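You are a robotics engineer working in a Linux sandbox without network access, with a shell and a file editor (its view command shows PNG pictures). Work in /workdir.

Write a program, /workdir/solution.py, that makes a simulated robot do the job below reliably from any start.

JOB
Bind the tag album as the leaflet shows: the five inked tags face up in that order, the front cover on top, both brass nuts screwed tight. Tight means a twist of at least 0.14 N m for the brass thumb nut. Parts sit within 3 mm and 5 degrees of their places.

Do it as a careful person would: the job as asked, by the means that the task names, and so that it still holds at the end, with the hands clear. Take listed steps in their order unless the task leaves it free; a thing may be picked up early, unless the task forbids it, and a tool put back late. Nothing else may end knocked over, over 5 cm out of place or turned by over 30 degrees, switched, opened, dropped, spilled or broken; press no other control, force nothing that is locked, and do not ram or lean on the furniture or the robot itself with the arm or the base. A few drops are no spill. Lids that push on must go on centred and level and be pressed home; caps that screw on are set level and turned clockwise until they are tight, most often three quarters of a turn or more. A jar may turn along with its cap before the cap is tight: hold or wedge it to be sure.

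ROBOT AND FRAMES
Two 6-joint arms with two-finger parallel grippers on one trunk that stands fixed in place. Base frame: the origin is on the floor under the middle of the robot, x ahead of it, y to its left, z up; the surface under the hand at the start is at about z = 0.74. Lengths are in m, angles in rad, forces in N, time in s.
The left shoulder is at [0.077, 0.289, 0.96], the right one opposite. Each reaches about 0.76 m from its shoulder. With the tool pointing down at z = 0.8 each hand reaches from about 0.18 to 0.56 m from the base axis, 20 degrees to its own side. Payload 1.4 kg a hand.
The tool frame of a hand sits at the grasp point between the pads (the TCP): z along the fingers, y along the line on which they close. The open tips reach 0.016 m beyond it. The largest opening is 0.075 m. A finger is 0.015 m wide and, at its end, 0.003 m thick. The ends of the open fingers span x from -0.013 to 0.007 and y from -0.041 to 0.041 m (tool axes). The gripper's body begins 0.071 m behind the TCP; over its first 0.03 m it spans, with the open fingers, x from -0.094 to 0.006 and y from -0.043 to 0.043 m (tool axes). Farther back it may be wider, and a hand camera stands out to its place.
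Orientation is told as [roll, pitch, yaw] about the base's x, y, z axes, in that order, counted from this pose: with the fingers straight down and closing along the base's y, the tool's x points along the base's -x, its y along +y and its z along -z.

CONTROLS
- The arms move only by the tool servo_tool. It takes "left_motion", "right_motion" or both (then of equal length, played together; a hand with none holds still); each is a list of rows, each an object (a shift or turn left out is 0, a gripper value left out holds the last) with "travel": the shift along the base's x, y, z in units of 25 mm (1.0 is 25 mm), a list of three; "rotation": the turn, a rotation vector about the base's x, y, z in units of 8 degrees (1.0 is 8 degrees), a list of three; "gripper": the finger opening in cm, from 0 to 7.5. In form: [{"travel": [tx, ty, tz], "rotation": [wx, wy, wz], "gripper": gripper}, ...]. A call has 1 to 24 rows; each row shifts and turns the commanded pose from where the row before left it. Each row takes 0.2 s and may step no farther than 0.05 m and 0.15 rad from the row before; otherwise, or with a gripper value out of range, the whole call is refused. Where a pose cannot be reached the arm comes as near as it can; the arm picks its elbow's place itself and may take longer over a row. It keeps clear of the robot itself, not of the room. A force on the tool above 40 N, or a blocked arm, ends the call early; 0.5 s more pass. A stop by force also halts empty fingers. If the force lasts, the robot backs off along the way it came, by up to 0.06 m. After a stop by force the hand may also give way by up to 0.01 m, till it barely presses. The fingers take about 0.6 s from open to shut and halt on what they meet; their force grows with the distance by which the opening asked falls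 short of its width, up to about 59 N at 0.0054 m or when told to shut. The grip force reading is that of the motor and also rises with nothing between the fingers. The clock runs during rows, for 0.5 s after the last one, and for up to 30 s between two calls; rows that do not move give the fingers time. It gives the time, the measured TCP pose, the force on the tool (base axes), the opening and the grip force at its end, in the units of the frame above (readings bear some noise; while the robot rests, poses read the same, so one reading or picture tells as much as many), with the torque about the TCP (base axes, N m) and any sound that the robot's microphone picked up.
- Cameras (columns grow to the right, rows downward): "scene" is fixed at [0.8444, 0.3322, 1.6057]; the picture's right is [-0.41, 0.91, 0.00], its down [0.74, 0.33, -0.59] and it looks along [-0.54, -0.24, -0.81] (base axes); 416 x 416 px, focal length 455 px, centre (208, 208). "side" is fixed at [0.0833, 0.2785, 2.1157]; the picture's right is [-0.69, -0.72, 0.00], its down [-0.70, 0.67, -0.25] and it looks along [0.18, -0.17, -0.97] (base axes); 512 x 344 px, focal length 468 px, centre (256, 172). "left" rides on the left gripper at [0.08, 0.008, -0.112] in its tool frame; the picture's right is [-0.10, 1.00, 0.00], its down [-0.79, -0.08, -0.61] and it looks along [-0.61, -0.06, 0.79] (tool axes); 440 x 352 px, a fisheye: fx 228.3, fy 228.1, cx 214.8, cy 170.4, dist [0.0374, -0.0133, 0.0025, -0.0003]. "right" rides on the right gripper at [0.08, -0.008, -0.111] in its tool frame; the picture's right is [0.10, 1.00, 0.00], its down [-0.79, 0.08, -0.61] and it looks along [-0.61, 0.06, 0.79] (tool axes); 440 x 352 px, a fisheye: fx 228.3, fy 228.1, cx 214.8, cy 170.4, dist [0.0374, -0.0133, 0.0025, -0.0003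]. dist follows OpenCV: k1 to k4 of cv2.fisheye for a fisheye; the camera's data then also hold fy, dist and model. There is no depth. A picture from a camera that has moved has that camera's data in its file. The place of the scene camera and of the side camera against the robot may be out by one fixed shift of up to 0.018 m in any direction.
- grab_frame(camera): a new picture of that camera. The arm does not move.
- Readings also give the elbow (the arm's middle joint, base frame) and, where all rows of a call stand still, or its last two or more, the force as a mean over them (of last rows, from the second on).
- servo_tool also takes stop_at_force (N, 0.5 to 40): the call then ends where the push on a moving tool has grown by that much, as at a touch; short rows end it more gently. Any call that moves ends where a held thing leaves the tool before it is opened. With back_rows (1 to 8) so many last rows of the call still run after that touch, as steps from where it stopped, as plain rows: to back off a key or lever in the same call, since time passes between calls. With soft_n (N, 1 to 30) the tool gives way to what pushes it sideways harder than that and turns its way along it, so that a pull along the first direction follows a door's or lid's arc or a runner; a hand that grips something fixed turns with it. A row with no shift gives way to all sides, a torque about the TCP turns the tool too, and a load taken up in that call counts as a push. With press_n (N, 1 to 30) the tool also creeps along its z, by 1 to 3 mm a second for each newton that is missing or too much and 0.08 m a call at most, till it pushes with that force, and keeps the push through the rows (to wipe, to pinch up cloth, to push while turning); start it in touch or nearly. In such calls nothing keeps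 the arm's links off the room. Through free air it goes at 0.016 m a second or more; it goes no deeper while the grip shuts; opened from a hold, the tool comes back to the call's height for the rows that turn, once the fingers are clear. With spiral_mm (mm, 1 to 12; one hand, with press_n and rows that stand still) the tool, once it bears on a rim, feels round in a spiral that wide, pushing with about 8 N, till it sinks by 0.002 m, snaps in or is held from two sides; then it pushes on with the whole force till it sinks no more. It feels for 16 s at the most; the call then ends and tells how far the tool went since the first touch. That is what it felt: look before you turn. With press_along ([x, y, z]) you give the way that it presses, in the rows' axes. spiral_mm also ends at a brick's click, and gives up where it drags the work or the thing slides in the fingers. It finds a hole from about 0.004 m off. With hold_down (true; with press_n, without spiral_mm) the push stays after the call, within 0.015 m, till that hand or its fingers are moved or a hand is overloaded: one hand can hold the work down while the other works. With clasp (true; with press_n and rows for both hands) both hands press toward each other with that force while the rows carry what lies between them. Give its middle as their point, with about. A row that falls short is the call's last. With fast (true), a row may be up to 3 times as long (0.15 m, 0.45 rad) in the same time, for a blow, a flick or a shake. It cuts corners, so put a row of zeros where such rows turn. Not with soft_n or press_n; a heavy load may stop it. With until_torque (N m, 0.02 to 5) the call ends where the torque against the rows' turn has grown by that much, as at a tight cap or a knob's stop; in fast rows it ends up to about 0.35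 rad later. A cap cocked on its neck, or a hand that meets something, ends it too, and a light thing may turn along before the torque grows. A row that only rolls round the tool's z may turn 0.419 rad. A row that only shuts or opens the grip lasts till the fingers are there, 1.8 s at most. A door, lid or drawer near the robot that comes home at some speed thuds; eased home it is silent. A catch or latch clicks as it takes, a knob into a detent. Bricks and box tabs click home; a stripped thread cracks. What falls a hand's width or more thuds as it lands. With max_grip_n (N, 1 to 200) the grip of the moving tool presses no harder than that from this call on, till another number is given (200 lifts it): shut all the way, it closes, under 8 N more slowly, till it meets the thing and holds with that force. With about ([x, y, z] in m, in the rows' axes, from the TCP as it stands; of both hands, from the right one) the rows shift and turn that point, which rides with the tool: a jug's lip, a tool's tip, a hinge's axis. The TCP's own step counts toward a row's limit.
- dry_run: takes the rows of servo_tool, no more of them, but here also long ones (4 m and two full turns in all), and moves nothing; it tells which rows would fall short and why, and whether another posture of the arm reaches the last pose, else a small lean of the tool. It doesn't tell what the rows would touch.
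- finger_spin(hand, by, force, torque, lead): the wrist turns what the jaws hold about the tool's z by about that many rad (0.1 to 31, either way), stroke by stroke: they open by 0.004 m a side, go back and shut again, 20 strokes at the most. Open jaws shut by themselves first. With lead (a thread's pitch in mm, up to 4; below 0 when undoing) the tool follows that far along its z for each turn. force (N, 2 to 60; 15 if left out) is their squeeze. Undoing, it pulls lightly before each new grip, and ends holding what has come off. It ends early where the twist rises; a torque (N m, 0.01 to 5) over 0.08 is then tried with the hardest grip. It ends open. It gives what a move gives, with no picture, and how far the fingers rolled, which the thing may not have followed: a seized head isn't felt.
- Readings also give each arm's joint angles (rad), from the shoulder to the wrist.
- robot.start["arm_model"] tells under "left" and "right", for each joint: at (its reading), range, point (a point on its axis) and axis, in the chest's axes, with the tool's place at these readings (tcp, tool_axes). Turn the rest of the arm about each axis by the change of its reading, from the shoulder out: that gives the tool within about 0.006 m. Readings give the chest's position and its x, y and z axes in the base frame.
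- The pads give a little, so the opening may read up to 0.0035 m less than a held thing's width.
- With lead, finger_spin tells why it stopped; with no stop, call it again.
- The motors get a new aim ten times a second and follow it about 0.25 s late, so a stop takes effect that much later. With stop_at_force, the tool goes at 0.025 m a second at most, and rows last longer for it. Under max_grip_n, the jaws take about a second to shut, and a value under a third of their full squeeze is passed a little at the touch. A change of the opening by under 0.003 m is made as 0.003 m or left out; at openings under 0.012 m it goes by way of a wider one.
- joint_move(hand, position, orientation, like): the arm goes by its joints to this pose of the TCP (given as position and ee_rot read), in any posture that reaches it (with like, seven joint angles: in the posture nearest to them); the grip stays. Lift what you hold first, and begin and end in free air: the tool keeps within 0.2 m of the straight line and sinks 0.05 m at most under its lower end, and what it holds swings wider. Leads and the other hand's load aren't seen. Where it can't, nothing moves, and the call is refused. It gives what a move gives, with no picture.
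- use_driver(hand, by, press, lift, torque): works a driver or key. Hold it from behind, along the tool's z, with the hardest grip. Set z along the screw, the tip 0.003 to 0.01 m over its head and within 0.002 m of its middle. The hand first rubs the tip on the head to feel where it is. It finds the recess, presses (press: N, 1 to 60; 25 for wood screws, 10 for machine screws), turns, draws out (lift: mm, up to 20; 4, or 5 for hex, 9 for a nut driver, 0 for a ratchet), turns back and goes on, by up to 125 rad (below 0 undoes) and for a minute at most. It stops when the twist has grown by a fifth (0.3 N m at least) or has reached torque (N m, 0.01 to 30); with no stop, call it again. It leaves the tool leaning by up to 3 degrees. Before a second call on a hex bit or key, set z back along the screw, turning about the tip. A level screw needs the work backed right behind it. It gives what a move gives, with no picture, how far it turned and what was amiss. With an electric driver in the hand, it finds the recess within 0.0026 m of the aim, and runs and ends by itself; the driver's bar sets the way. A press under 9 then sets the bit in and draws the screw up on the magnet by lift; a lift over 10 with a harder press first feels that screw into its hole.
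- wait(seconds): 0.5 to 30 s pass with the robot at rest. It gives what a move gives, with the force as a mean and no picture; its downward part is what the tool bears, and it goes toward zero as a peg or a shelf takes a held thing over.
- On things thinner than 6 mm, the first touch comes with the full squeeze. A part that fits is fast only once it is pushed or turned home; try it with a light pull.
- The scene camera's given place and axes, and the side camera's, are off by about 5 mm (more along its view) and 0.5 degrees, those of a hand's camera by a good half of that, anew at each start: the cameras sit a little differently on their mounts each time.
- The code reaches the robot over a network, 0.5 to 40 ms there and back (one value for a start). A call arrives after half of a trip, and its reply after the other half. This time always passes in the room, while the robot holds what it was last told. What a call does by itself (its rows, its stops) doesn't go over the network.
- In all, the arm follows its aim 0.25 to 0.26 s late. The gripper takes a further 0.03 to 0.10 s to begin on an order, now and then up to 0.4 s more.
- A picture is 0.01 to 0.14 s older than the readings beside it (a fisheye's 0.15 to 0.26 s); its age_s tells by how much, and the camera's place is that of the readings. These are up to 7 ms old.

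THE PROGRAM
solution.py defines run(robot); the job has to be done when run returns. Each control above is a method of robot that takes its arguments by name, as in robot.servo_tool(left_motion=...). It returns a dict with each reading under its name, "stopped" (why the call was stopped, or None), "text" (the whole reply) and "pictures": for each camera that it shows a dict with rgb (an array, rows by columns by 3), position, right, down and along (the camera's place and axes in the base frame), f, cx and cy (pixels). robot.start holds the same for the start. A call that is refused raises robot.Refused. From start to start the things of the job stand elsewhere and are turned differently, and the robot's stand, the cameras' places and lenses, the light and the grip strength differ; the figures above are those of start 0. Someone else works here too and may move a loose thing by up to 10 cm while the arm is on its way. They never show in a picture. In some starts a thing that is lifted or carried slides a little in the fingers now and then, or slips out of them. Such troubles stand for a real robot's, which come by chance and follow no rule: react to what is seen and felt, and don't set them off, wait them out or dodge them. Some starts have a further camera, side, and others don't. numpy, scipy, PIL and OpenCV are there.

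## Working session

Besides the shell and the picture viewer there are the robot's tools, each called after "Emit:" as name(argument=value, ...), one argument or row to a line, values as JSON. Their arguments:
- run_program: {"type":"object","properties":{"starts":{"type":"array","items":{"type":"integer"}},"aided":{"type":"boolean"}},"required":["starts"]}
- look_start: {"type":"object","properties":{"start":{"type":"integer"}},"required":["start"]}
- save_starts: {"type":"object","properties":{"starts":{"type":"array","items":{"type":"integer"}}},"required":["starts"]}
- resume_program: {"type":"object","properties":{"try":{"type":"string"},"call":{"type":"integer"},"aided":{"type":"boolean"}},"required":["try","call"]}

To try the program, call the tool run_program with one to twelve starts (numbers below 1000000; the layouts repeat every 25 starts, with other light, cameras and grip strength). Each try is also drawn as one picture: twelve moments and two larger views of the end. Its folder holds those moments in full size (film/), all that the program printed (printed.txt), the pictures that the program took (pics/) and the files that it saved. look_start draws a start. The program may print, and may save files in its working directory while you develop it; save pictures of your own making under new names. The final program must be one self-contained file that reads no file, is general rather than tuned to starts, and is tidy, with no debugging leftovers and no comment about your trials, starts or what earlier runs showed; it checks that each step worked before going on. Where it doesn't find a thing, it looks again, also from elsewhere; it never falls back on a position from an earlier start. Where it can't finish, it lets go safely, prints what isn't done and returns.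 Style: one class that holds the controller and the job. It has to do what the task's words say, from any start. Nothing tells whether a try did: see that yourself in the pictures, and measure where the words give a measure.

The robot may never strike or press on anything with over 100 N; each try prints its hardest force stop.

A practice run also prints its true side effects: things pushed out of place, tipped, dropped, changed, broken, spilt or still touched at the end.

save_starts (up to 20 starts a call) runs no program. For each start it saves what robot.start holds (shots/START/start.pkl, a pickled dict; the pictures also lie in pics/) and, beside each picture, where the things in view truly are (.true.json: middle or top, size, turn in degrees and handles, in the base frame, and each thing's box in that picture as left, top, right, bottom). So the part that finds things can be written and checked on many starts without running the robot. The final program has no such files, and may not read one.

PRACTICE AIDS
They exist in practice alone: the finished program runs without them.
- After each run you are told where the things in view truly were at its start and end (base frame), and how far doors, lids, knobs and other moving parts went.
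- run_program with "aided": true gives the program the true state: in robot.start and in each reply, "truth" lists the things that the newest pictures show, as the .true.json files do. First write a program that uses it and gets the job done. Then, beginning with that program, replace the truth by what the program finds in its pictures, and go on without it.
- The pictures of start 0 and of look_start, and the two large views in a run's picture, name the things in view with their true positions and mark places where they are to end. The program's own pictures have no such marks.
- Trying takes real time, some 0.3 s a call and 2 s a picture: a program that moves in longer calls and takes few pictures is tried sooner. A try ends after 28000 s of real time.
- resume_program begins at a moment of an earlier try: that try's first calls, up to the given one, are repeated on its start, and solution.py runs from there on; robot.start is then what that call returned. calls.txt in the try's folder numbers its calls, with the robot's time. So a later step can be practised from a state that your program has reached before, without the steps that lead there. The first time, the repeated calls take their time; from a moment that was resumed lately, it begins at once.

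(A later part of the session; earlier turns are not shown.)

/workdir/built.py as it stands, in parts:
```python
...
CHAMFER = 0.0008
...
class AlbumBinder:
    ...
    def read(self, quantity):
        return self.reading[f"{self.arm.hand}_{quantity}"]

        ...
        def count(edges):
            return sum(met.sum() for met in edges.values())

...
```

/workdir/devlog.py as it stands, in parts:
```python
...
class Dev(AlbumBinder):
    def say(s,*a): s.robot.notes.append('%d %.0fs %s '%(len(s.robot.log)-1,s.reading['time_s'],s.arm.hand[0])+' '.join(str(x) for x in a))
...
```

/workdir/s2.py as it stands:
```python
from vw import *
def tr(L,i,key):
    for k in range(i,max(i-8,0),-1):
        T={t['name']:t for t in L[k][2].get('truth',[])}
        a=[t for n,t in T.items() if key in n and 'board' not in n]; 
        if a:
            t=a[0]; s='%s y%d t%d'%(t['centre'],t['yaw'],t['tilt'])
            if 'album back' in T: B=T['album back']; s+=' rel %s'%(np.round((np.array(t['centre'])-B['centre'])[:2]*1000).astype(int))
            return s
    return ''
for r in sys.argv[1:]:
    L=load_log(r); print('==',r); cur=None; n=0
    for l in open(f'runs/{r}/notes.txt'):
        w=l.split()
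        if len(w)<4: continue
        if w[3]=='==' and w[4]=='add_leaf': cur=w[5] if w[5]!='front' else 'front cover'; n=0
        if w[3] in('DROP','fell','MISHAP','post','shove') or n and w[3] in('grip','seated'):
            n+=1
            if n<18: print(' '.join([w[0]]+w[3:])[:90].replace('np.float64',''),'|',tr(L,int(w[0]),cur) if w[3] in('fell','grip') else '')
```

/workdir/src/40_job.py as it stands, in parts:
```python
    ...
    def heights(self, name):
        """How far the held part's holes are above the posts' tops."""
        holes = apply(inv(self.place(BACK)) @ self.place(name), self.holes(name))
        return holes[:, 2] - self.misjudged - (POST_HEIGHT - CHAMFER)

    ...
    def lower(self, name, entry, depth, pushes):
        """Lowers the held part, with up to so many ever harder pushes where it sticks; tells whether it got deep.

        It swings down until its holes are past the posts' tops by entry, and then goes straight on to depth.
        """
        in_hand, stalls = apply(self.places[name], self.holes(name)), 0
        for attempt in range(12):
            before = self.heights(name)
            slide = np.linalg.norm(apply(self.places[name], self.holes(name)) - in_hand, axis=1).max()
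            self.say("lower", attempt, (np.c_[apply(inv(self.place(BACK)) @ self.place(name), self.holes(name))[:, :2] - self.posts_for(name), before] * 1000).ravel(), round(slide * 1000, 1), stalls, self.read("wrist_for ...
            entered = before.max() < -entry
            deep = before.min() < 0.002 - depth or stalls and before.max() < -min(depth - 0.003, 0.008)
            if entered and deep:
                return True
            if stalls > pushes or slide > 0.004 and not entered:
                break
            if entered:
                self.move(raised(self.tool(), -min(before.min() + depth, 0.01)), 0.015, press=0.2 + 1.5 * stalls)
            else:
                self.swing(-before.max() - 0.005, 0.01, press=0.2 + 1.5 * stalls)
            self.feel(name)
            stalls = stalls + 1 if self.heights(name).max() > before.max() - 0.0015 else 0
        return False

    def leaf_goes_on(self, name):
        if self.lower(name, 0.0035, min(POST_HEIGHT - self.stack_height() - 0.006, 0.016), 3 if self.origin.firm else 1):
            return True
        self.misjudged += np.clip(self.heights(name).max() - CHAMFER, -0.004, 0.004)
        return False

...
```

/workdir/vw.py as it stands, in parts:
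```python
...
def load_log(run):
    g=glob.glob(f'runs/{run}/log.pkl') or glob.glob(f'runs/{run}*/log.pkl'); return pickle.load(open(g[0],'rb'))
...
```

Emit:
run_program(
  starts=[22,2,4,8,14,17,19,21],
  aided=true,
)

```text
start 22: the program ran to its end; ended at 1480 s after 1247 calls; force stops 0; side effects: none; picture: runs/040_start22/film.png
truly, at the start (base frame, m): album back middle [0.52, 0.007, 0.755], turned 87.0 degrees; blue album tag middle [0.419, 0.263, 0.757], turned -88.0 degrees; green album tag middle [0.556, 0.267, 0.757], turned -88.0 degrees; yellow album tag middle [0.421, 0.177, 0.757], turned -88.0 degrees; orange album tag middle [0.416, 0.349, 0.757], turned -88.0 degrees; pink album tag middle [0.395, -0.147, 0.757], turned -85.0 degrees; album front cover middle [0.402, -0.232, 0.758], turned -85.0 degrees; brass thumb nut middle [0.496, -0.148, 0.754], turned -101.0 degrees; brass thumb nut middle [0.513, -0.213, 0.754], turned 95.0 degrees; album tag board middle [0.481, 0.265, 0.748], turned -88.0 degrees; album cover board middle [0.464, -0.227, 0.748], turned -85.0 degrees
truly, at the end (base frame, m): album back middle [0.431, 0.008, 0.755], turned -99.0 degrees; blue album tag middle [0.431, 0.008, 0.747], turned -99.0 degrees; green album tag middle [0.432, 0.008, 0.749], turned -99.0 degrees; yellow album tag middle [0.432, 0.008, 0.752], turned -99.0 degrees; orange album tag middle [0.432, 0.008, 0.754], turned -99.0 degrees; pink album tag middle [0.432, 0.008, 0.756], turned -99.0 degrees; album front cover middle [0.432, 0.008, 0.76], turned -100.0 degrees; brass thumb nut middle [0.441, -0.17, 0.754], turned -91.0 degrees; brass thumb nut middle [0.401, 0.031, 0.774], turned 115.0 degrees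; album cover board middle [0.464, -0.227, 0.748], turned -85.0 degrees; album tag board middle [0.481, 0.265, 0.748], turned -88.0 degrees
Mishap: dropped blue tag.
Mishap: dropped green tag.
Mishap: dropped orange tag.
Mishap: dropped pink tag.
Mishap: dropped first nut.
Mishap: the hand does not come to rest at the album back.
Mishap: the hand does not come to rest at the album back.
Mishap: the first nut does not go onto the posts.
Mishap: the album back is not where it was.
Mishap: the album back is no longer where it was.
Mishap: the first nut is out of reach.
Mishap: the hand does not come to rest at the album back.
Mishap: the hand does not come to rest at the album back.
Mishap: the first nut does not go onto the posts.
Not done: first nut, second nut.
calls 1248 pictures 546 cpu 66

start 2: the program ran to its end; ended at 888 s after 684 calls; force stops 0; side effects: none; picture: runs/040_start2/film.png
truly, at the start (base frame, m): album back middle [0.394, 0.023, 0.755], turned -46.0 degrees; blue album tag middle [0.36, 0.294, 0.757], turned -103.0 degrees; green album tag middle [0.495, 0.263, 0.757], turned -103.0 degrees; yellow album tag middle [0.341, 0.21, 0.757], turned -103.0 degrees; orange album tag middle [0.379, 0.378, 0.757], turned -103.0 degrees; pink album tag middle [0.359, -0.132, 0.757], turned -97.0 degrees; album front cover middle [0.348, -0.217, 0.758], turned -97.0 degrees; brass thumb nut middle [0.469, -0.152, 0.754], turned 83.0 degrees; brass thumb nut middle [0.46, -0.222, 0.754], turned 83.0 degrees; album cover board middle [0.409, -0.225, 0.748], turned -97.0 degrees; album tag board middle [0.421, 0.28, 0.748], turned -103.0 degrees
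truly, at the end (base frame, m): album back middle [0.402, -0.005, 0.755], turned -88.0 degrees; blue album tag middle [0.401, -0.005, 0.747], turned -87.0 degrees; green album tag middle [0.401, -0.005, 0.749], turned -87.0 degrees; yellow album tag middle [0.402, -0.005, 0.752], turned -87.0 degrees; orange album tag middle [0.402, -0.005, 0.754], turned -87.0 degrees; pink album tag middle [0.402, -0.005, 0.756], turned -87.0 degrees; album front cover middle [0.402, -0.005, 0.76], turned -88.0 degrees; brass thumb nut middle [0.44, 0.043, 0.75], turned -176.0 degrees; brass thumb nut middle [0.367, 0.012, 0.774], turned 121.0 degrees; album tag board middle [0.421, 0.28, 0.748], turned -103.0 degrees; album cover board middle [0.409, -0.225, 0.748], turned -97.0 degrees
Mishap: dropped first nut.
Mishap: the first nut is out of reach.
Mishap: the second nut is no longer where it was.
Mishap: the hand does not come to rest at the second nut.
Mishap: dropped second nut.
Mishap: the second nut is no longer where it was.
Mishap: the second nut is no longer where it was.
Mishap: the second nut is no longer where it was.
Mishap: the second nut is no longer where it was.
Mishap: the hand does not come to rest at the second nut.
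Mishap: the second nut is no longer where it was.
Mishap: the second nut is no longer where it was.
Not done: first nut, second nut.
calls 685 pictures 306 cpu 63

start 4: the program ran to its end; ended at 514 s after 435 calls; force stops 0; side effects: none; picture: runs/040_start4/film.png
truly, at the start (base frame, m): album back middle [0.462, -0.103, 0.755], turned 89.0 degrees; blue album tag middle [0.44, 0.213, 0.757], turned -88.0 degrees; green album tag middle [0.578, 0.217, 0.757], turned -88.0 degrees; yellow album tag middle [0.443, 0.127, 0.757], turned -88.0 degrees; orange album tag middle [0.438, 0.299, 0.757], turned -88.0 degrees; pink album tag middle [0.416, -0.256, 0.757], turned -85.0 degrees; album front cover middle [0.424, -0.342, 0.758], turned -85.0 degrees; brass thumb nut middle [0.515, -0.24, 0.754], turned -104.0 degrees; brass thumb nut middle [0.531, -0.306, 0.754], turned 80.0 degrees; album tag board middle [0.502, 0.215, 0.748], turned -88.0 degrees; album cover board middle [0.486, -0.336, 0.748], turned -85.0 degrees
truly, at the end (base frame, m): album back middle [0.377, -0.033, 0.755], turned -90.0 degrees; blue album tag middle [0.377, -0.034, 0.747], turned -91.0 degrees; green album tag middle [0.377, -0.034, 0.749], turned -91.0 degrees; yellow album tag middle [0.377, -0.034, 0.752], turned -91.0 degrees; orange album tag middle [0.377, -0.033, 0.754], turned -91.0 degrees; pink album tag middle [0.377, -0.033, 0.756], turned -91.0 degrees; album front cover middle [0.377, -0.033, 0.76], turned -91.0 degrees; brass thumb nut middle [0.343, -0.015, 0.774], turned -62.0 degrees; brass thumb nut middle [0.407, -0.015, 0.774], turned -40.0 degrees; album cover board middle [0.486, -0.336, 0.748], turned -85.0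 degrees; album tag board middle [0.502, 0.215, 0.748], turned -88.0 degrees
Mishap: dropped first nut.
Mishap: dropped second nut.
Not done: first nut, second nut.
calls 436 pictures 194 cpu 25

start 8: the program ran to its end; ended at 895 s after 700 calls; force stops 0; side effects: none; picture: runs/040_start8/film.png
truly, at the start (base frame, m): album back middle [0.411, 0.06, 0.755], turned 80.0 degrees; blue album tag middle [0.345, 0.259, 0.757], turned -86.0 degrees; green album tag middle [0.483, 0.268, 0.757], turned -86.0 degrees; yellow album tag middle [0.35, 0.174, 0.757], turned -86.0 degrees; orange album tag middle [0.339, 0.345, 0.757], turned -86.0 degrees; pink album tag middle [0.372, -0.163, 0.757], turned -89.0 degrees; album front cover middle [0.374, -0.249, 0.758], turned -89.0 degrees; brass thumb nut middle [0.485, -0.167, 0.754], turned 91.0 degrees; brass thumb nut middle [0.491, -0.218, 0.754], turned 152.0 degrees; album tag board middle [0.407, 0.263, 0.748], turned -86.0 degrees; album cover board middle [0.436, -0.248, 0.748], turned -89.0 degrees
truly, at the end (base frame, m): album back middle [0.38, -0.009, 0.755], turned -59.0 degrees; blue album tag middle [0.38, -0.009, 0.747], turned -60.0 degrees; green album tag middle [0.38, -0.009, 0.749], turned -60.0 degrees; yellow album tag middle [0.379, -0.009, 0.752], turned -60.0 degrees; orange album tag middle [0.38, -0.009, 0.754], turned -60.0 degrees; pink album tag middle [0.38, -0.009, 0.756], turned -60.0 degrees; album front cover middle [0.38, -0.009, 0.76], turned -60.0 degrees; brass thumb nut middle [0.344, -0.009, 0.785], turned 147.0 degrees; brass thumb nut middle [0.342, -0.011, 0.773], turned -177.0 degrees; album tag board middle [0.407, 0.263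, 0.748], turned -86.0 degrees; album cover board middle [0.435, -0.248, 0.748], turned -89.0 degrees
Mishap: dropped first nut.
Mishap: the hand does not come to rest at the album back.
Mishap: the hand does not come to rest at the album back.
Mishap: the first nut is no longer where it was.
Mishap: the first nut is nowhere to be seen.
Mishap: the first nut is no longer where it was.
Mishap: the first nut is no longer where it was.
Mishap: the first nut is nowhere to be seen.
Mishap: the first nut is nowhere to be seen.
Mishap: the first nut is nowhere to be seen.
Not done: first nut, second nut.
calls 701 pictures 318 cpu 64

start 14: the program ran to its end; ended at 1036 s after 899 calls; force stops 0; side effects: none; picture: runs/040_start14/film.png
truly, at the start (base frame, m): album back middle [0.526, 0.09, 0.755], turned 90.0 degrees; blue album tag middle [0.477, 0.358, 0.757], turned -85.0 degrees; green album tag middle [0.614, 0.371, 0.757], turned -85.0 degrees; yellow album tag middle [0.485, 0.273, 0.757], turned -85.0 degrees; orange album tag middle [0.468, 0.444, 0.757], turned -85.0 degrees; pink album tag middle [0.461, -0.098, 0.757], turned -91.0 degrees; album front cover middle [0.459, -0.184, 0.758], turned -91.0 degrees; brass thumb nut middle [0.572, -0.106, 0.754], turned 89.0 degrees; brass thumb nut middle [0.571, -0.176, 0.754], turned 89.0 degrees; album cover board middle [0.521, -0.185, 0.748], turned -91.0 degrees; album tag board middle [0.538, 0.364, 0.748], turned -85.0 degrees
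truly, at the end (base frame, m): album back middle [0.346, 0.051, 0.755], turned -83.0 degrees; blue album tag middle [0.346, 0.051, 0.747], turned -84.0 degrees; green album tag middle [0.346, 0.051, 0.749], turned -84.0 degrees; yellow album tag middle [0.346, 0.05, 0.752], turned -84.0 degrees; orange album tag middle [0.346, 0.05, 0.754], turned -84.0 degrees; pink album tag middle [0.347, 0.051, 0.756], turned -82.0 degrees; album front cover middle [0.347, 0.051, 0.76], turned -83.0 degrees; brass thumb nut middle [0.311, 0.064, 0.774], turned 128.0 degrees; brass thumb nut middle [0.571, -0.176, 0.754], turned 89.0 degrees; album cover board middle [0.521, -0.185, 0.748], turned -91.0 degrees; album tag board middle [0.538, 0.364, 0.748], turned -85.0 degrees
Mishap: the hand does not come to rest at the album back.
Mishap: the orange tag does not go onto the posts.
Mishap: the right arm stopped early (stopped in row 7 (right hand): the held thing left the tool; the commanded pose is now the measured one).
Mishap: dropped first nut.
Mishap: the first nut is no longer where it was.
Mishap: the first nut is no longer where it was.
Mishap: the first nut is no longer where it was.
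Mishap: the hand does not come to rest at the album back.
Traceback (most recent call last):
  File "solution.py", line 1470, in guarded
    try: job(p)
         ~~~^^^
  File "solution.py", line 1504, in job
    b.run()
    ~~~~~^^
  File "solution.py", line 1422, in run
    if not all(self.persist(*step) for step in self.steps()):
           ~~~^^^^^^^^^^^^^^^^^^^^^^^^^^^^^^^^^^^^^^^^^^^^^^
  File "solution.py", line 1422, in <genexpr>
    if not all(self.persist(*step) for step in self.steps()):
               ~~~~~~~~~~~~^^^^^^^
  File "solution.py", line 1454, in persist
    s.say('==',step.__name__,*a); return AlbumBinder.persist(s,step,*a)
                                         ~~~~~~~~~~~~~~~~~~~^^^^^^^^^^^
  File "solution.py", line 1407, in persist
    step(*arguments)
    ~~~~^^^^^^^^^^^^
  File "solution.py", line 1310, in add_nut
    self.say("nut seen", self.look().edges[name].mean(), self.places[name][:3, 3] * 1000)  #D
                                                         ~~~~~~~~~~~^^^^^^
KeyError: 'first nut'
calls 900 pictures 410 cpu 51

start 17: the program ran to its end; ended at 869 s after 647 calls; force stops 0; side effects: none; picture: runs/040_start17/film.png
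truly, at the start (base frame, m): album back middle [0.434, -0.054, 0.755], turned -76.0 degrees; blue album tag middle [0.348, 0.246, 0.757], turned -99.0 degrees; green album tag middle [0.485, 0.225, 0.757], turned -99.0 degrees; yellow album tag middle [0.335, 0.161, 0.757], turned -99.0 degrees; orange album tag middle [0.362, 0.331, 0.757], turned -99.0 degrees; pink album tag middle [0.338, -0.199, 0.757], turned -90.0 degrees; album front cover middle [0.338, -0.285, 0.758], turned -90.0 degrees; brass thumb nut middle [0.45, -0.205, 0.754], turned 90.0 degrees; brass thumb nut middle [0.45, -0.275, 0.754], turned 90.0 degrees; album tag board middle [0.41, 0.236, 0.748], turned -99.0 degrees; album cover board middle [0.4, -0.285, 0.748], turned -90.0 degrees; album leaflet middle [0.697, -0.127, 0.873], turned -83.0 degrees
truly, at the end (base frame, m): album back middle [0.37, -0.027, 0.755], turned -86.0 degrees; blue album tag middle [0.37, -0.027, 0.747], turned -86.0 degrees; green album tag middle [0.37, -0.027, 0.749], turned -86.0 degrees; yellow album tag middle [0.37, -0.027, 0.752], turned -86.0 degrees; orange album tag middle [0.37, -0.027, 0.754], turned -86.0 degrees; pink album tag middle [0.37, -0.027, 0.756], turned -86.0 degrees; album front cover middle [0.37, -0.027, 0.76], turned -86.0 degrees; brass thumb nut middle [0.316, -0.039, 0.768], turned 166.0 degrees; brass thumb nut middle [0.335, -0.012, 0.774], turned 137.0 degrees; album cover board middle [0.4, -0.285, 0.748], turned -90.0 degrees; album tag board middle [0.41, 0.236, 0.748], turned -99.0 degrees; album leaflet middle [0.697, -0.127, 0.873], turned -83.0 degrees
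Mishap: the first nut is not where it was.
Mishap: dropped first nut.
Mishap: the second nut is not where it was.
Mishap: the second nut is no longer where it was.
Mishap: the second nut is no longer where it was.
Mishap: the second nut is not where it was.
Mishap: the second nut is not where it was.
Mishap: the second nut is no longer where it was.
Mishap: the second nut is not where it was.
Mishap: the second nut is no longer where it was.
Mishap: the second nut is no longer where it was.
Mishap: the second nut is no longer where it was.
Not done: first nut, second nut.
calls 648 pictures 288 cpu 66

start 19: the program ran to its end; ended at 874 s after 663 calls; force stops 0; side effects: none; picture: runs/040_start19/film.png
truly, at the start (base frame, m): album back middle [0.352, -0.068, 0.755], turned 43.0 degrees; blue album tag middle [0.346, 0.245, 0.757], turned -101.0 degrees; green album tag middle [0.481, 0.219, 0.757], turned -101.0 degrees; yellow album tag middle [0.33, 0.161, 0.757], turned -101.0 degrees; orange album tag middle [0.362, 0.329, 0.757], turned -101.0 degrees; pink album tag middle [0.383, -0.2, 0.757], turned -88.0 degrees; album front cover middle [0.387, -0.286, 0.758], turned -88.0 degrees; brass thumb nut middle [0.496, -0.202, 0.754], turned 92.0 degrees; brass thumb nut middle [0.499, -0.272, 0.754], turned 92.0 degrees; album cover board middle [0.449, -0.284, 0.748], turned -88.0 degrees; album tag board middle [0.407, 0.233, 0.748], turned -101.0 degrees; album leaflet middle [0.729, 0.055, 0.873], turned -90.0 degrees
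truly, at the end (base frame, m): album back middle [0.367, -0.013, 0.755], turned -87.0 degrees; blue album tag middle [0.367, -0.013, 0.747], turned -87.0 degrees; green album tag middle [0.367, -0.014, 0.749], turned -87.0 degrees; yellow album tag middle [0.368, -0.013, 0.752], turned -87.0 degrees; orange album tag middle [0.368, -0.013, 0.754], turned -87.0 degrees; pink album tag middle [0.367, -0.013, 0.756], turned -87.0 degrees; album front cover middle [0.367, -0.013, 0.76], turned -86.0 degrees; brass thumb nut middle [0.326, -0.026, 0.768], turned -151.0 degrees; brass thumb nut middle [0.332, 0.003, 0.774], turned 138.0 degrees; album cover board middle [0.449, -0.284, 0.748], turned -88.0 degrees; album tag board middle [0.407, 0.233, 0.748], turned -101.0 degrees
Mishap: dropped first nut.
Mishap: the second nut is not where it was.
Mishap: the second nut is not where it was.
Mishap: the second nut is no longer where it was.
Mishap: the second nut is not where it was.
Mishap: the second nut is no longer where it was.
Mishap: the second nut is nowhere to be seen.
Mishap: the second nut is not where it was.
Mishap: the second nut is no longer where it was.
Mishap: the second nut is not where it was.
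Mishap: the second nut is no longer where it was.
Not done: first nut, second nut.
calls 664 pictures 295 cpu 63

start 21: the program ran to its end; ended at 915 s after 669 calls; force stops 0; side effects: none; picture: runs/040_start21/film.png
truly, at the start (base frame, m): album back middle [0.39, 0.081, 0.755], turned 31.0 degrees; blue album tag middle [0.406, 0.329, 0.757], turned -103.0 degrees; green album tag middle [0.541, 0.299, 0.757], turned -103.0 degrees; yellow album tag middle [0.388, 0.245, 0.757], turned -103.0 degrees; orange album tag middle [0.425, 0.413, 0.757], turned -103.0 degrees; pink album tag middle [0.419, -0.094, 0.757], turned -93.0 degrees; album front cover middle [0.415, -0.18, 0.758], turned -93.0 degrees; brass thumb nut middle [0.531, -0.105, 0.754], turned 87.0 degrees; brass thumb nut middle [0.545, -0.168, 0.754], turned 119.0 degrees; album tag board middle [0.467, 0.316, 0.748], turned -103.0 degrees; album cover board middle [0.477, -0.182, 0.748], turned -93.0 degrees
truly, at the end (base frame, m): album back middle [0.386, 0.006, 0.755], turned -90.0 degrees; blue album tag middle [0.387, 0.007, 0.747], turned -90.0 degrees; green album tag middle [0.386, 0.007, 0.749], turned -90.0 degrees; yellow album tag middle [0.386, 0.007, 0.752], turned -90.0 degrees; orange album tag middle [0.386, 0.007, 0.754], turned -90.0 degrees; pink album tag middle [0.386, 0.007, 0.756], turned -90.0 degrees; album front cover middle [0.386, 0.007, 0.76], turned -90.0 degrees; brass thumb nut middle [0.353, 0.024, 0.774], turned 116.0 degrees; brass thumb nut middle [0.463, 0.111, 0.75], turned 13.0 degrees; album tag board middle [0.467, 0.316, 0.748], turned -103.0 degrees; album cover board middle [0.478, -0.184, 0.748],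 turned -93.0 degrees
Mishap: dropped first nut.
Mishap: the hand does not come to rest at the second nut.
Mishap: dropped second nut.
Mishap: the second nut is no longer where it was.
Mishap: the second nut is no longer where it was.
Mishap: the second nut is no longer where it was.
Mishap: the second nut is nowhere to be seen.
Mishap: the second nut is nowhere to be seen.
Mishap: the second nut is nowhere to be seen.
Mishap: the second nut is nowhere to be seen.
Mishap: the second nut is no longer where it was.
Not done: first nut, second nut.
calls 670 pictures 299 cpu 63
```

```bash
cd /workdir && export OMP_NUM_THREADS=1 && cat s1.py | head -30; python s1.py 020 021 022 023 024 025 026 028 029 2>&1 | cut -c1-150 | tail -40
```

```text
from vw import *
for f in sorted(sum([glob.glob(f'runs/{r}_*/notes.txt') for r in sys.argv[1:]],[])):
    N=open(f).read().split('\n'); ev=[int(l.split()[0]) for l in N if '!' in l and 'left the tool' in l]
    if not ev: continue
    L=load_log(f.split('/')[1])
    for i in ev:
        j=max(k for k in range(i) if L[k][0]=='grab_frame' and isinstance(L[k][3],dict)); st=L[j][3]['state']
        held=[n for n,c in st['carriers'].items() if c=='arm']
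        if not held: continue
        key='nut' if 'nut' in held[0] else held[0].split()[0] if 'tag' in held[0] else 'front cover' if 'cover' in held[0] else 'back'
        out=[]
        for k in range(i+1,min(i+14,len(L))):
            for t in L[k][2].get('truth',[]):
                if key in t['name']: 
                    v=(tuple(t['centre']),t['tilt'])
                    if v not in out: out.append(v)
        h=L[j][3]['hand']; print(f.split('/')[1],i,held,'tcp',L[i][2][h+'_position'],out[:4])
023_start5 145 ['yellow tag'] tcp [0.3789, -0.0477, 0.7706] [((0.381, -0.049, 0.763), 25)]
023_start5 146 ['yellow tag'] tcp [0.3777, -0.0475, 0.8096] [((0.381, -0.049, 0.763), 25)]
023_start5 164 ['yellow tag'] tcp [0.3811, -0.0487, 0.8009] [((0.381, -0.051, 0.763), 25)]
024_start0 185 ['yellow tag'] tcp [0.3651, -0.0175, 0.7732] [((0.369, -0.012, 0.752), 0)]
024_start5 109 ['blue tag'] tcp [0.3929, -0.0564, 0.7718] [((0.394, -0.058, 0.76), 27)]
026_start45 40 ['album back'] tcp [0.3952, 0.1492, 0.8087] [((0.403, 0.118, 0.755), 0)]
026_start45 279 ['front cover'] tcp [0.3136, -0.1459, 0.8117] [((0.317, -0.161, 0.758), 0)]
026_start46 251 ['front cover'] tcp [0.4154, -0.1707, 0.8161] [((0.416, -0.186, 0.758), 0)]
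028_start37 43 ['album back'] tcp [0.3879, -0.0331, 0.8056] [((0.394, -0.07, 0.755), 0)]
028_start37 170 ['green tag'] tcp [0.3694, -0.0403, 0.7758] [((0.365, -0.045, 0.75), 0)]
```

```bash
cd /workdir && export OMP_NUM_THREADS=1 && grep -v "settle\| try \|signs\|refit" runs/040_start14/notes.txt | awk '/add_leaf orange/{f=1} f' | head -48 | cut -c1-120
```

```text
165 215s l == add_leaf orange tag
168 220s l leaf grip 0 0.35 0.0074
175 229s l grip orange tag 0.0534 16.6
190 244s l lower 0 [ 3.3 -2.   5.9  3.3 -1.9  6.6] 0.0 0 [0.0, 0.5, -0.6]
192 246s l lower 1 [ 1.  -0.1  0.1  1.  -0.1  0.1] 0.1 0 [-3.3, 1.7, 3.8]
194 248s l lower 2 [ 0.6 -0.1 -0.5  0.6  0.1 -0.6] 0.1 1 [-0.2, 0.4, 1.6]
196 249s l lower 3 [-1.4  1.6 -5.8 -1.4  1.4 -7. ] 0.4 0 [-1.3, 1.3, 3.3]
198 251s l lower 4 [-1.2  1.9 -6.6 -1.2  1.7 -7.7] 0.4 1 [-0.1, -0.4, 6.5]
200 253s l lower 5 [-1.   2.3 -7.1 -1.   2.1 -8.2] 0.4 2 [0.4, -0.3, 10.1]
202 254s l lower 6 [-1.   2.1 -7.  -1.   1.9 -8.1] 0.4 3 [-0.8, 0.4, 11.4]
204 256s l lower 7 [-1.1  2.1 -7.  -1.1  1.9 -8.1] 0.5 4 [-0.9, 0.1, 12.4]
211 263s l lower 0 [ 4.8 -2.   5.3  4.8 -1.3  5.8] 0.0 0 [0.3, -0.5, -0.4]
213 266s l lower 1 [ 4.8 -2.   5.2  4.8 -1.3  5.3] 0.2 1 [-2.3, 3.0, 7.0]
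215 268s l lower 2 [ 5.  -2.   4.9  5.  -1.4  5. ] 0.9 2 [-3.5, 2.6, 8.1]
217 270s l lower 3 [ 5.1 -2.   4.7  5.1 -1.2  4.7] 3.1 3 [-2.9, 2.6, 9.3]
219 272s l lower 4 [ 5.9  0.5 -0.8  5.9  0.5 -1.8] 4.4 0 [-1.4, 0.3, 8.6]
261 313s l MISHAP the hand does not come to rest at the album back
277 328s l lower 0 [ 2.  -1.3  3.7  2.  -1.1  4. ] 0.0 0 [0.0, -0.6, 1.0]
279 330s l lower 1 [ 2.  -1.3  3.5  2.  -1.1  3.7] 0.1 1 [-4.8, 1.7, 9.7]
281 332s l lower 2 [ 2.  -1.3  3.4  2.  -1.2  3.7] 0.1 2 [-4.6, 1.9, 11.1]
283 334s l lower 3 [ 2.  -1.3  3.5  2.  -1.2  3.6] 0.1 3 [-4.7, 2.8, 14.1]
285 336s l lower 4 [ 2.1 -1.3  3.6  2.1 -1.2  3.6] 0.1 4 [-3.8, 2.6, 15.4]
294 346s l lower 0 [ 0.6 -1.7  6.8  0.6 -1.2  6.9] 0.0 0 [-0.3, -0.2, 0.8]
296 348s l lower 1 [-1.5  0.1  1.3 -1.5  0.2  0.7] 0.4 0 [-1.8, 1.0, 6.0]
298 350s l lower 2 [-1.5 -0.   1.2 -1.5  0.1  0.7] 0.3 1 [-3.0, 1.8, 8.0]
300 352s l lower 3 [-1.5  0.1  1.3 -1.5  0.2  0.7] 0.4 2 [-2.3, 1.5, 10.7]
302 353s l lower 4 [-1.4  0.   1.1 -1.4  0.1  0.5] 0.4 3 [-3.7, 2.4, 10.9]
304 355s l lower 5 [-1.5  0.1  1.2 -1.5  0.2  0.5] 0.5 4 [-3.6, 2.0, 14.1]
313 364s l lower 0 [-0.4 -1.3  6.5 -0.4 -1.8  7.6] 0.0 0 [0.8, -0.6, -0.8]
315 366s l lower 1 [-2.7  0.4  0.4 -2.7 -0.2  0.8] 0.2 0 [-3.1, 2.0, 5.5]
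317 368s l lower 2 [-2.8  0.5  0.6 -2.8 -0.2  1. ] 0.3 1 [-2.8, 3.2, 8.2]
319 370s l lower 3 [-2.7  0.5  0.4 -2.7 -0.2  0.8] 0.3 2 [-3.4, 1.5, 8.9]
321 372s l lower 4 [-2.7  0.5  0.3 -2.7 -0.2  0.7] 0.2 3 [-2.2, 2.2, 10.6]
323 374s l lower 5 [-2.6  0.5  0.2 -2.6 -0.3  0.6] 0.2 4 [-3.8, 2.6, 12.9]
332 382s l lower 0 [ 1.4 -0.9  5.   1.4 -1.2  6.2] 0.0 0 [1.1, -0.1, -0.3]
334 385s l lower 1 [-0.3  0.3  0.5 -0.3 -0.3  1.1] 0.1 0 [-2.2, 2.1, 4.9]
336 386s l lower 2 [-0.3  0.4  0.6 -0.3 -0.3  1.2] 0.2 1 [-3.1, 2.3, 7.4]
338 388s l lower 3 [-0.2  0.3  0.4 -0.2 -0.3  1. ] 0.2 2 [-2.4, 2.0, 7.7]
340 390s l lower 4 [-0.3  0.3  0.4 -0.3 -0.3  1. ] 0.2 3 [-3.3, 3.1, 9.8]
342 392s l lower 5 [-0.3  0.3  0.4 -0.3 -0.3  0.9] 0.2 4 [-1.9, 2.2, 11.7]
349 399s l lower 0 [ 0.7  0.   5.   0.7 -0.5  6.5] 0.0 0 [0.2, 0.5, 0.0]
351 402s l lower 1 [-0.9  1.3  0.3 -0.9  0.7  1.1] 0.1 0 [-0.7, 1.3, 6.0]
353 403s l lower 2 [-0.8  1.2  0.2 -0.8  0.6  1.1] 0.1 1 [-0.5, 2.0, 6.2]
355 405s l lower 3 [-0.9  1.2  0.3 -0.9  0.6  1.1] 0.1 2 [-3.3, 4.6, 8.8]
357 407s l lower 4 [-0.9  1.1  0.2 -0.9  0.5  1. ] 0.1 3 [-3.5, 3.6, 9.9]
359 409s l lower 5 [-0.8  1.1  0.  -0.8  0.5  0.9] 0.1 4 [-2.9, 2.0, 11.0]
364 414s l lower 0 [ 0.7 -2.5  5.2  0.7 -3.1  6.2] 0.0 0 [1.0, -0.8, 0.2]
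366 417s l lower 1 [-1.1 -1.2  0.8 -1.1 -1.8  1.3] 0.1 0 [-0.9, 2.0, 3.6]
```

```bash
cd /workdir && export OMP_NUM_THREADS=1 && python - <<'E'
p='src/40_job.py'; s=open(p).read()
def rep(a,b):
    global s
    assert s.count(a)==1,(s.count(a),a); s=s.replace(a,b)
rep('''            deep = before.min() < 0.002 - depth or stalls and before.max() < -min(depth - 0.003, 0.008)
            if entered and deep:
''','''            if entered and (stalls or before.min() < 0.002 - depth):
''')
rep("self.lower(name, 0.0035, min(","self.lower(name, 0.004, min(")
rep("self.misjudged += np.clip(self.heights(name).max() - CHAMFER, -0.004, 0.004)","self.misjudged = np.clip(self.misjudged + self.heights(name).max() - CHAMFER / 2, -0.004, 0.003)")
open(p,'w').write(s)
E
cat > g4.py <<'E'
from vw import *
import collections
np.set_printoptions(precision=1,suppress=True,linewidth=200)
# jumps of a held part in the tool frame between pictures, before it reaches the posts
for f in sorted(sum([glob.glob(f'runs/{r}_*/notes.txt') for r in sys.argv[1:]],[])):
    L=load_log(f.split('/')[1]); low={int(l.split()[0]) for l in open(f) if ' lower 0 ' in l}; prev=None; out=[]; stop=False; n=0
    for i,e in enumerate(L):
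        if e[0]!='grab_frame' or not isinstance(e[3],dict): continue
        st=e[3]['state']; h=[k for k,c in st['carriers'].items() if c=='arm']
        if not h: prev=None; stop=False; n=0; continue
        P=st['places'][h[0]][:3,3]*1000; n+=1
        if prev is not None and not stop and n>2 and np.linalg.norm(P-prev)>(1.2 if 'nut' in h[0] else 2.2) and 'back' not in h[0]: out.append('%s@%d %s'%(h[0].replace(' tag',''),i,P-prev))
        prev=P; stop|=i in low
    if out: print(f.split('/')[1],'; '.join(out)[:220])
E
python g4.py 024 025 026 028 029
```

```text
024_start3 orange@339 [ 1.1 -0.9 -4. ]
024_start9 blue@68 [1.6 0.1 3.7]
025_start1 first nut@717 [ 2.2 -0.2 -3.4]
025_start13 blue@76 [1.1 0.  2. ]
025_start5 first nut@731 [ 0.4 -0.1 -1.6]
026_start45 blue@83 [1.3 0.1 3.4]
026_start46 yellow@141 [1.3 0.  3.2]; orange@173 [1.8 0.  4.3]
026_start53 blue@64 [ 2.4 -0.3  3.1]
028_start35 front cover@253 [2.6 0.  5.5]
028_start36 front cover@267 [ 1.4 -0.1  3.2]
028_start37 blue@97 [ 4.4 -1.   1.5]; blue@99 [-2.2  1.   5.3]; green@155 [ 2.2 -0.   5.1]
029_start27 green@109 [1.4 0.1 3.1]; pink@241 [1.6 0.  3.3]
029_start29 green@120 [ 4.5 -1.   1.1]; green@122 [-2.   0.9  4.8]
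029_start36 green@111 [0.8 0.  2.1]; orange@195 [1.2 0.  3.1]
029_start42 green@115 [ 1.6 -0.   3.2]
029_start43 yellow@166 [2.5 0.1 6.1]
```

```bash
cd /workdir && export OMP_NUM_THREADS=1 && python - <<'E'
p='src/40_job.py'; s=open(p).read()
a=s.index('        self.say("nut seen"'); b=s.index('\n',a)+1; s=s[:a]+s[b:]
open(p,'w').write(s)
E
python s2.py 040_start22 | cut -c1-140 | grep -A8 "DROP orange"; python mk.py full.py && python -c "import solution"
```

```text
296 DROP orange tag [386.6 91.8 815.7] | 
298 MISHAP dropped orange tag | 
304 fell orange tag False [1] [-1.5 3.5] [376.4 93.2 746.1] | [0.392, 0.094, 0.741] y-89 t0 rel [  6 119]
304 shove orange tag [-0. 0.] 0.35 | 
317 fell orange tag False [] [-0.9 -3. ] [380. 88.5 745.6] | [0.392, 0.094, 0.741] y-89 t0 rel [  6 119]
332 grip orange tag 0.0532 15.6 | [0.392, 0.094, 0.741] y-89 t0 rel [  6 119]
374 seated orange tag 0.94 [ 0.1 -0.1 -0.8 5.8 10.8 3. ] | 
397 DROP pink tag [385.4 -25.6 786.9] | 
399 MISHAP dropped pink tag | 
```

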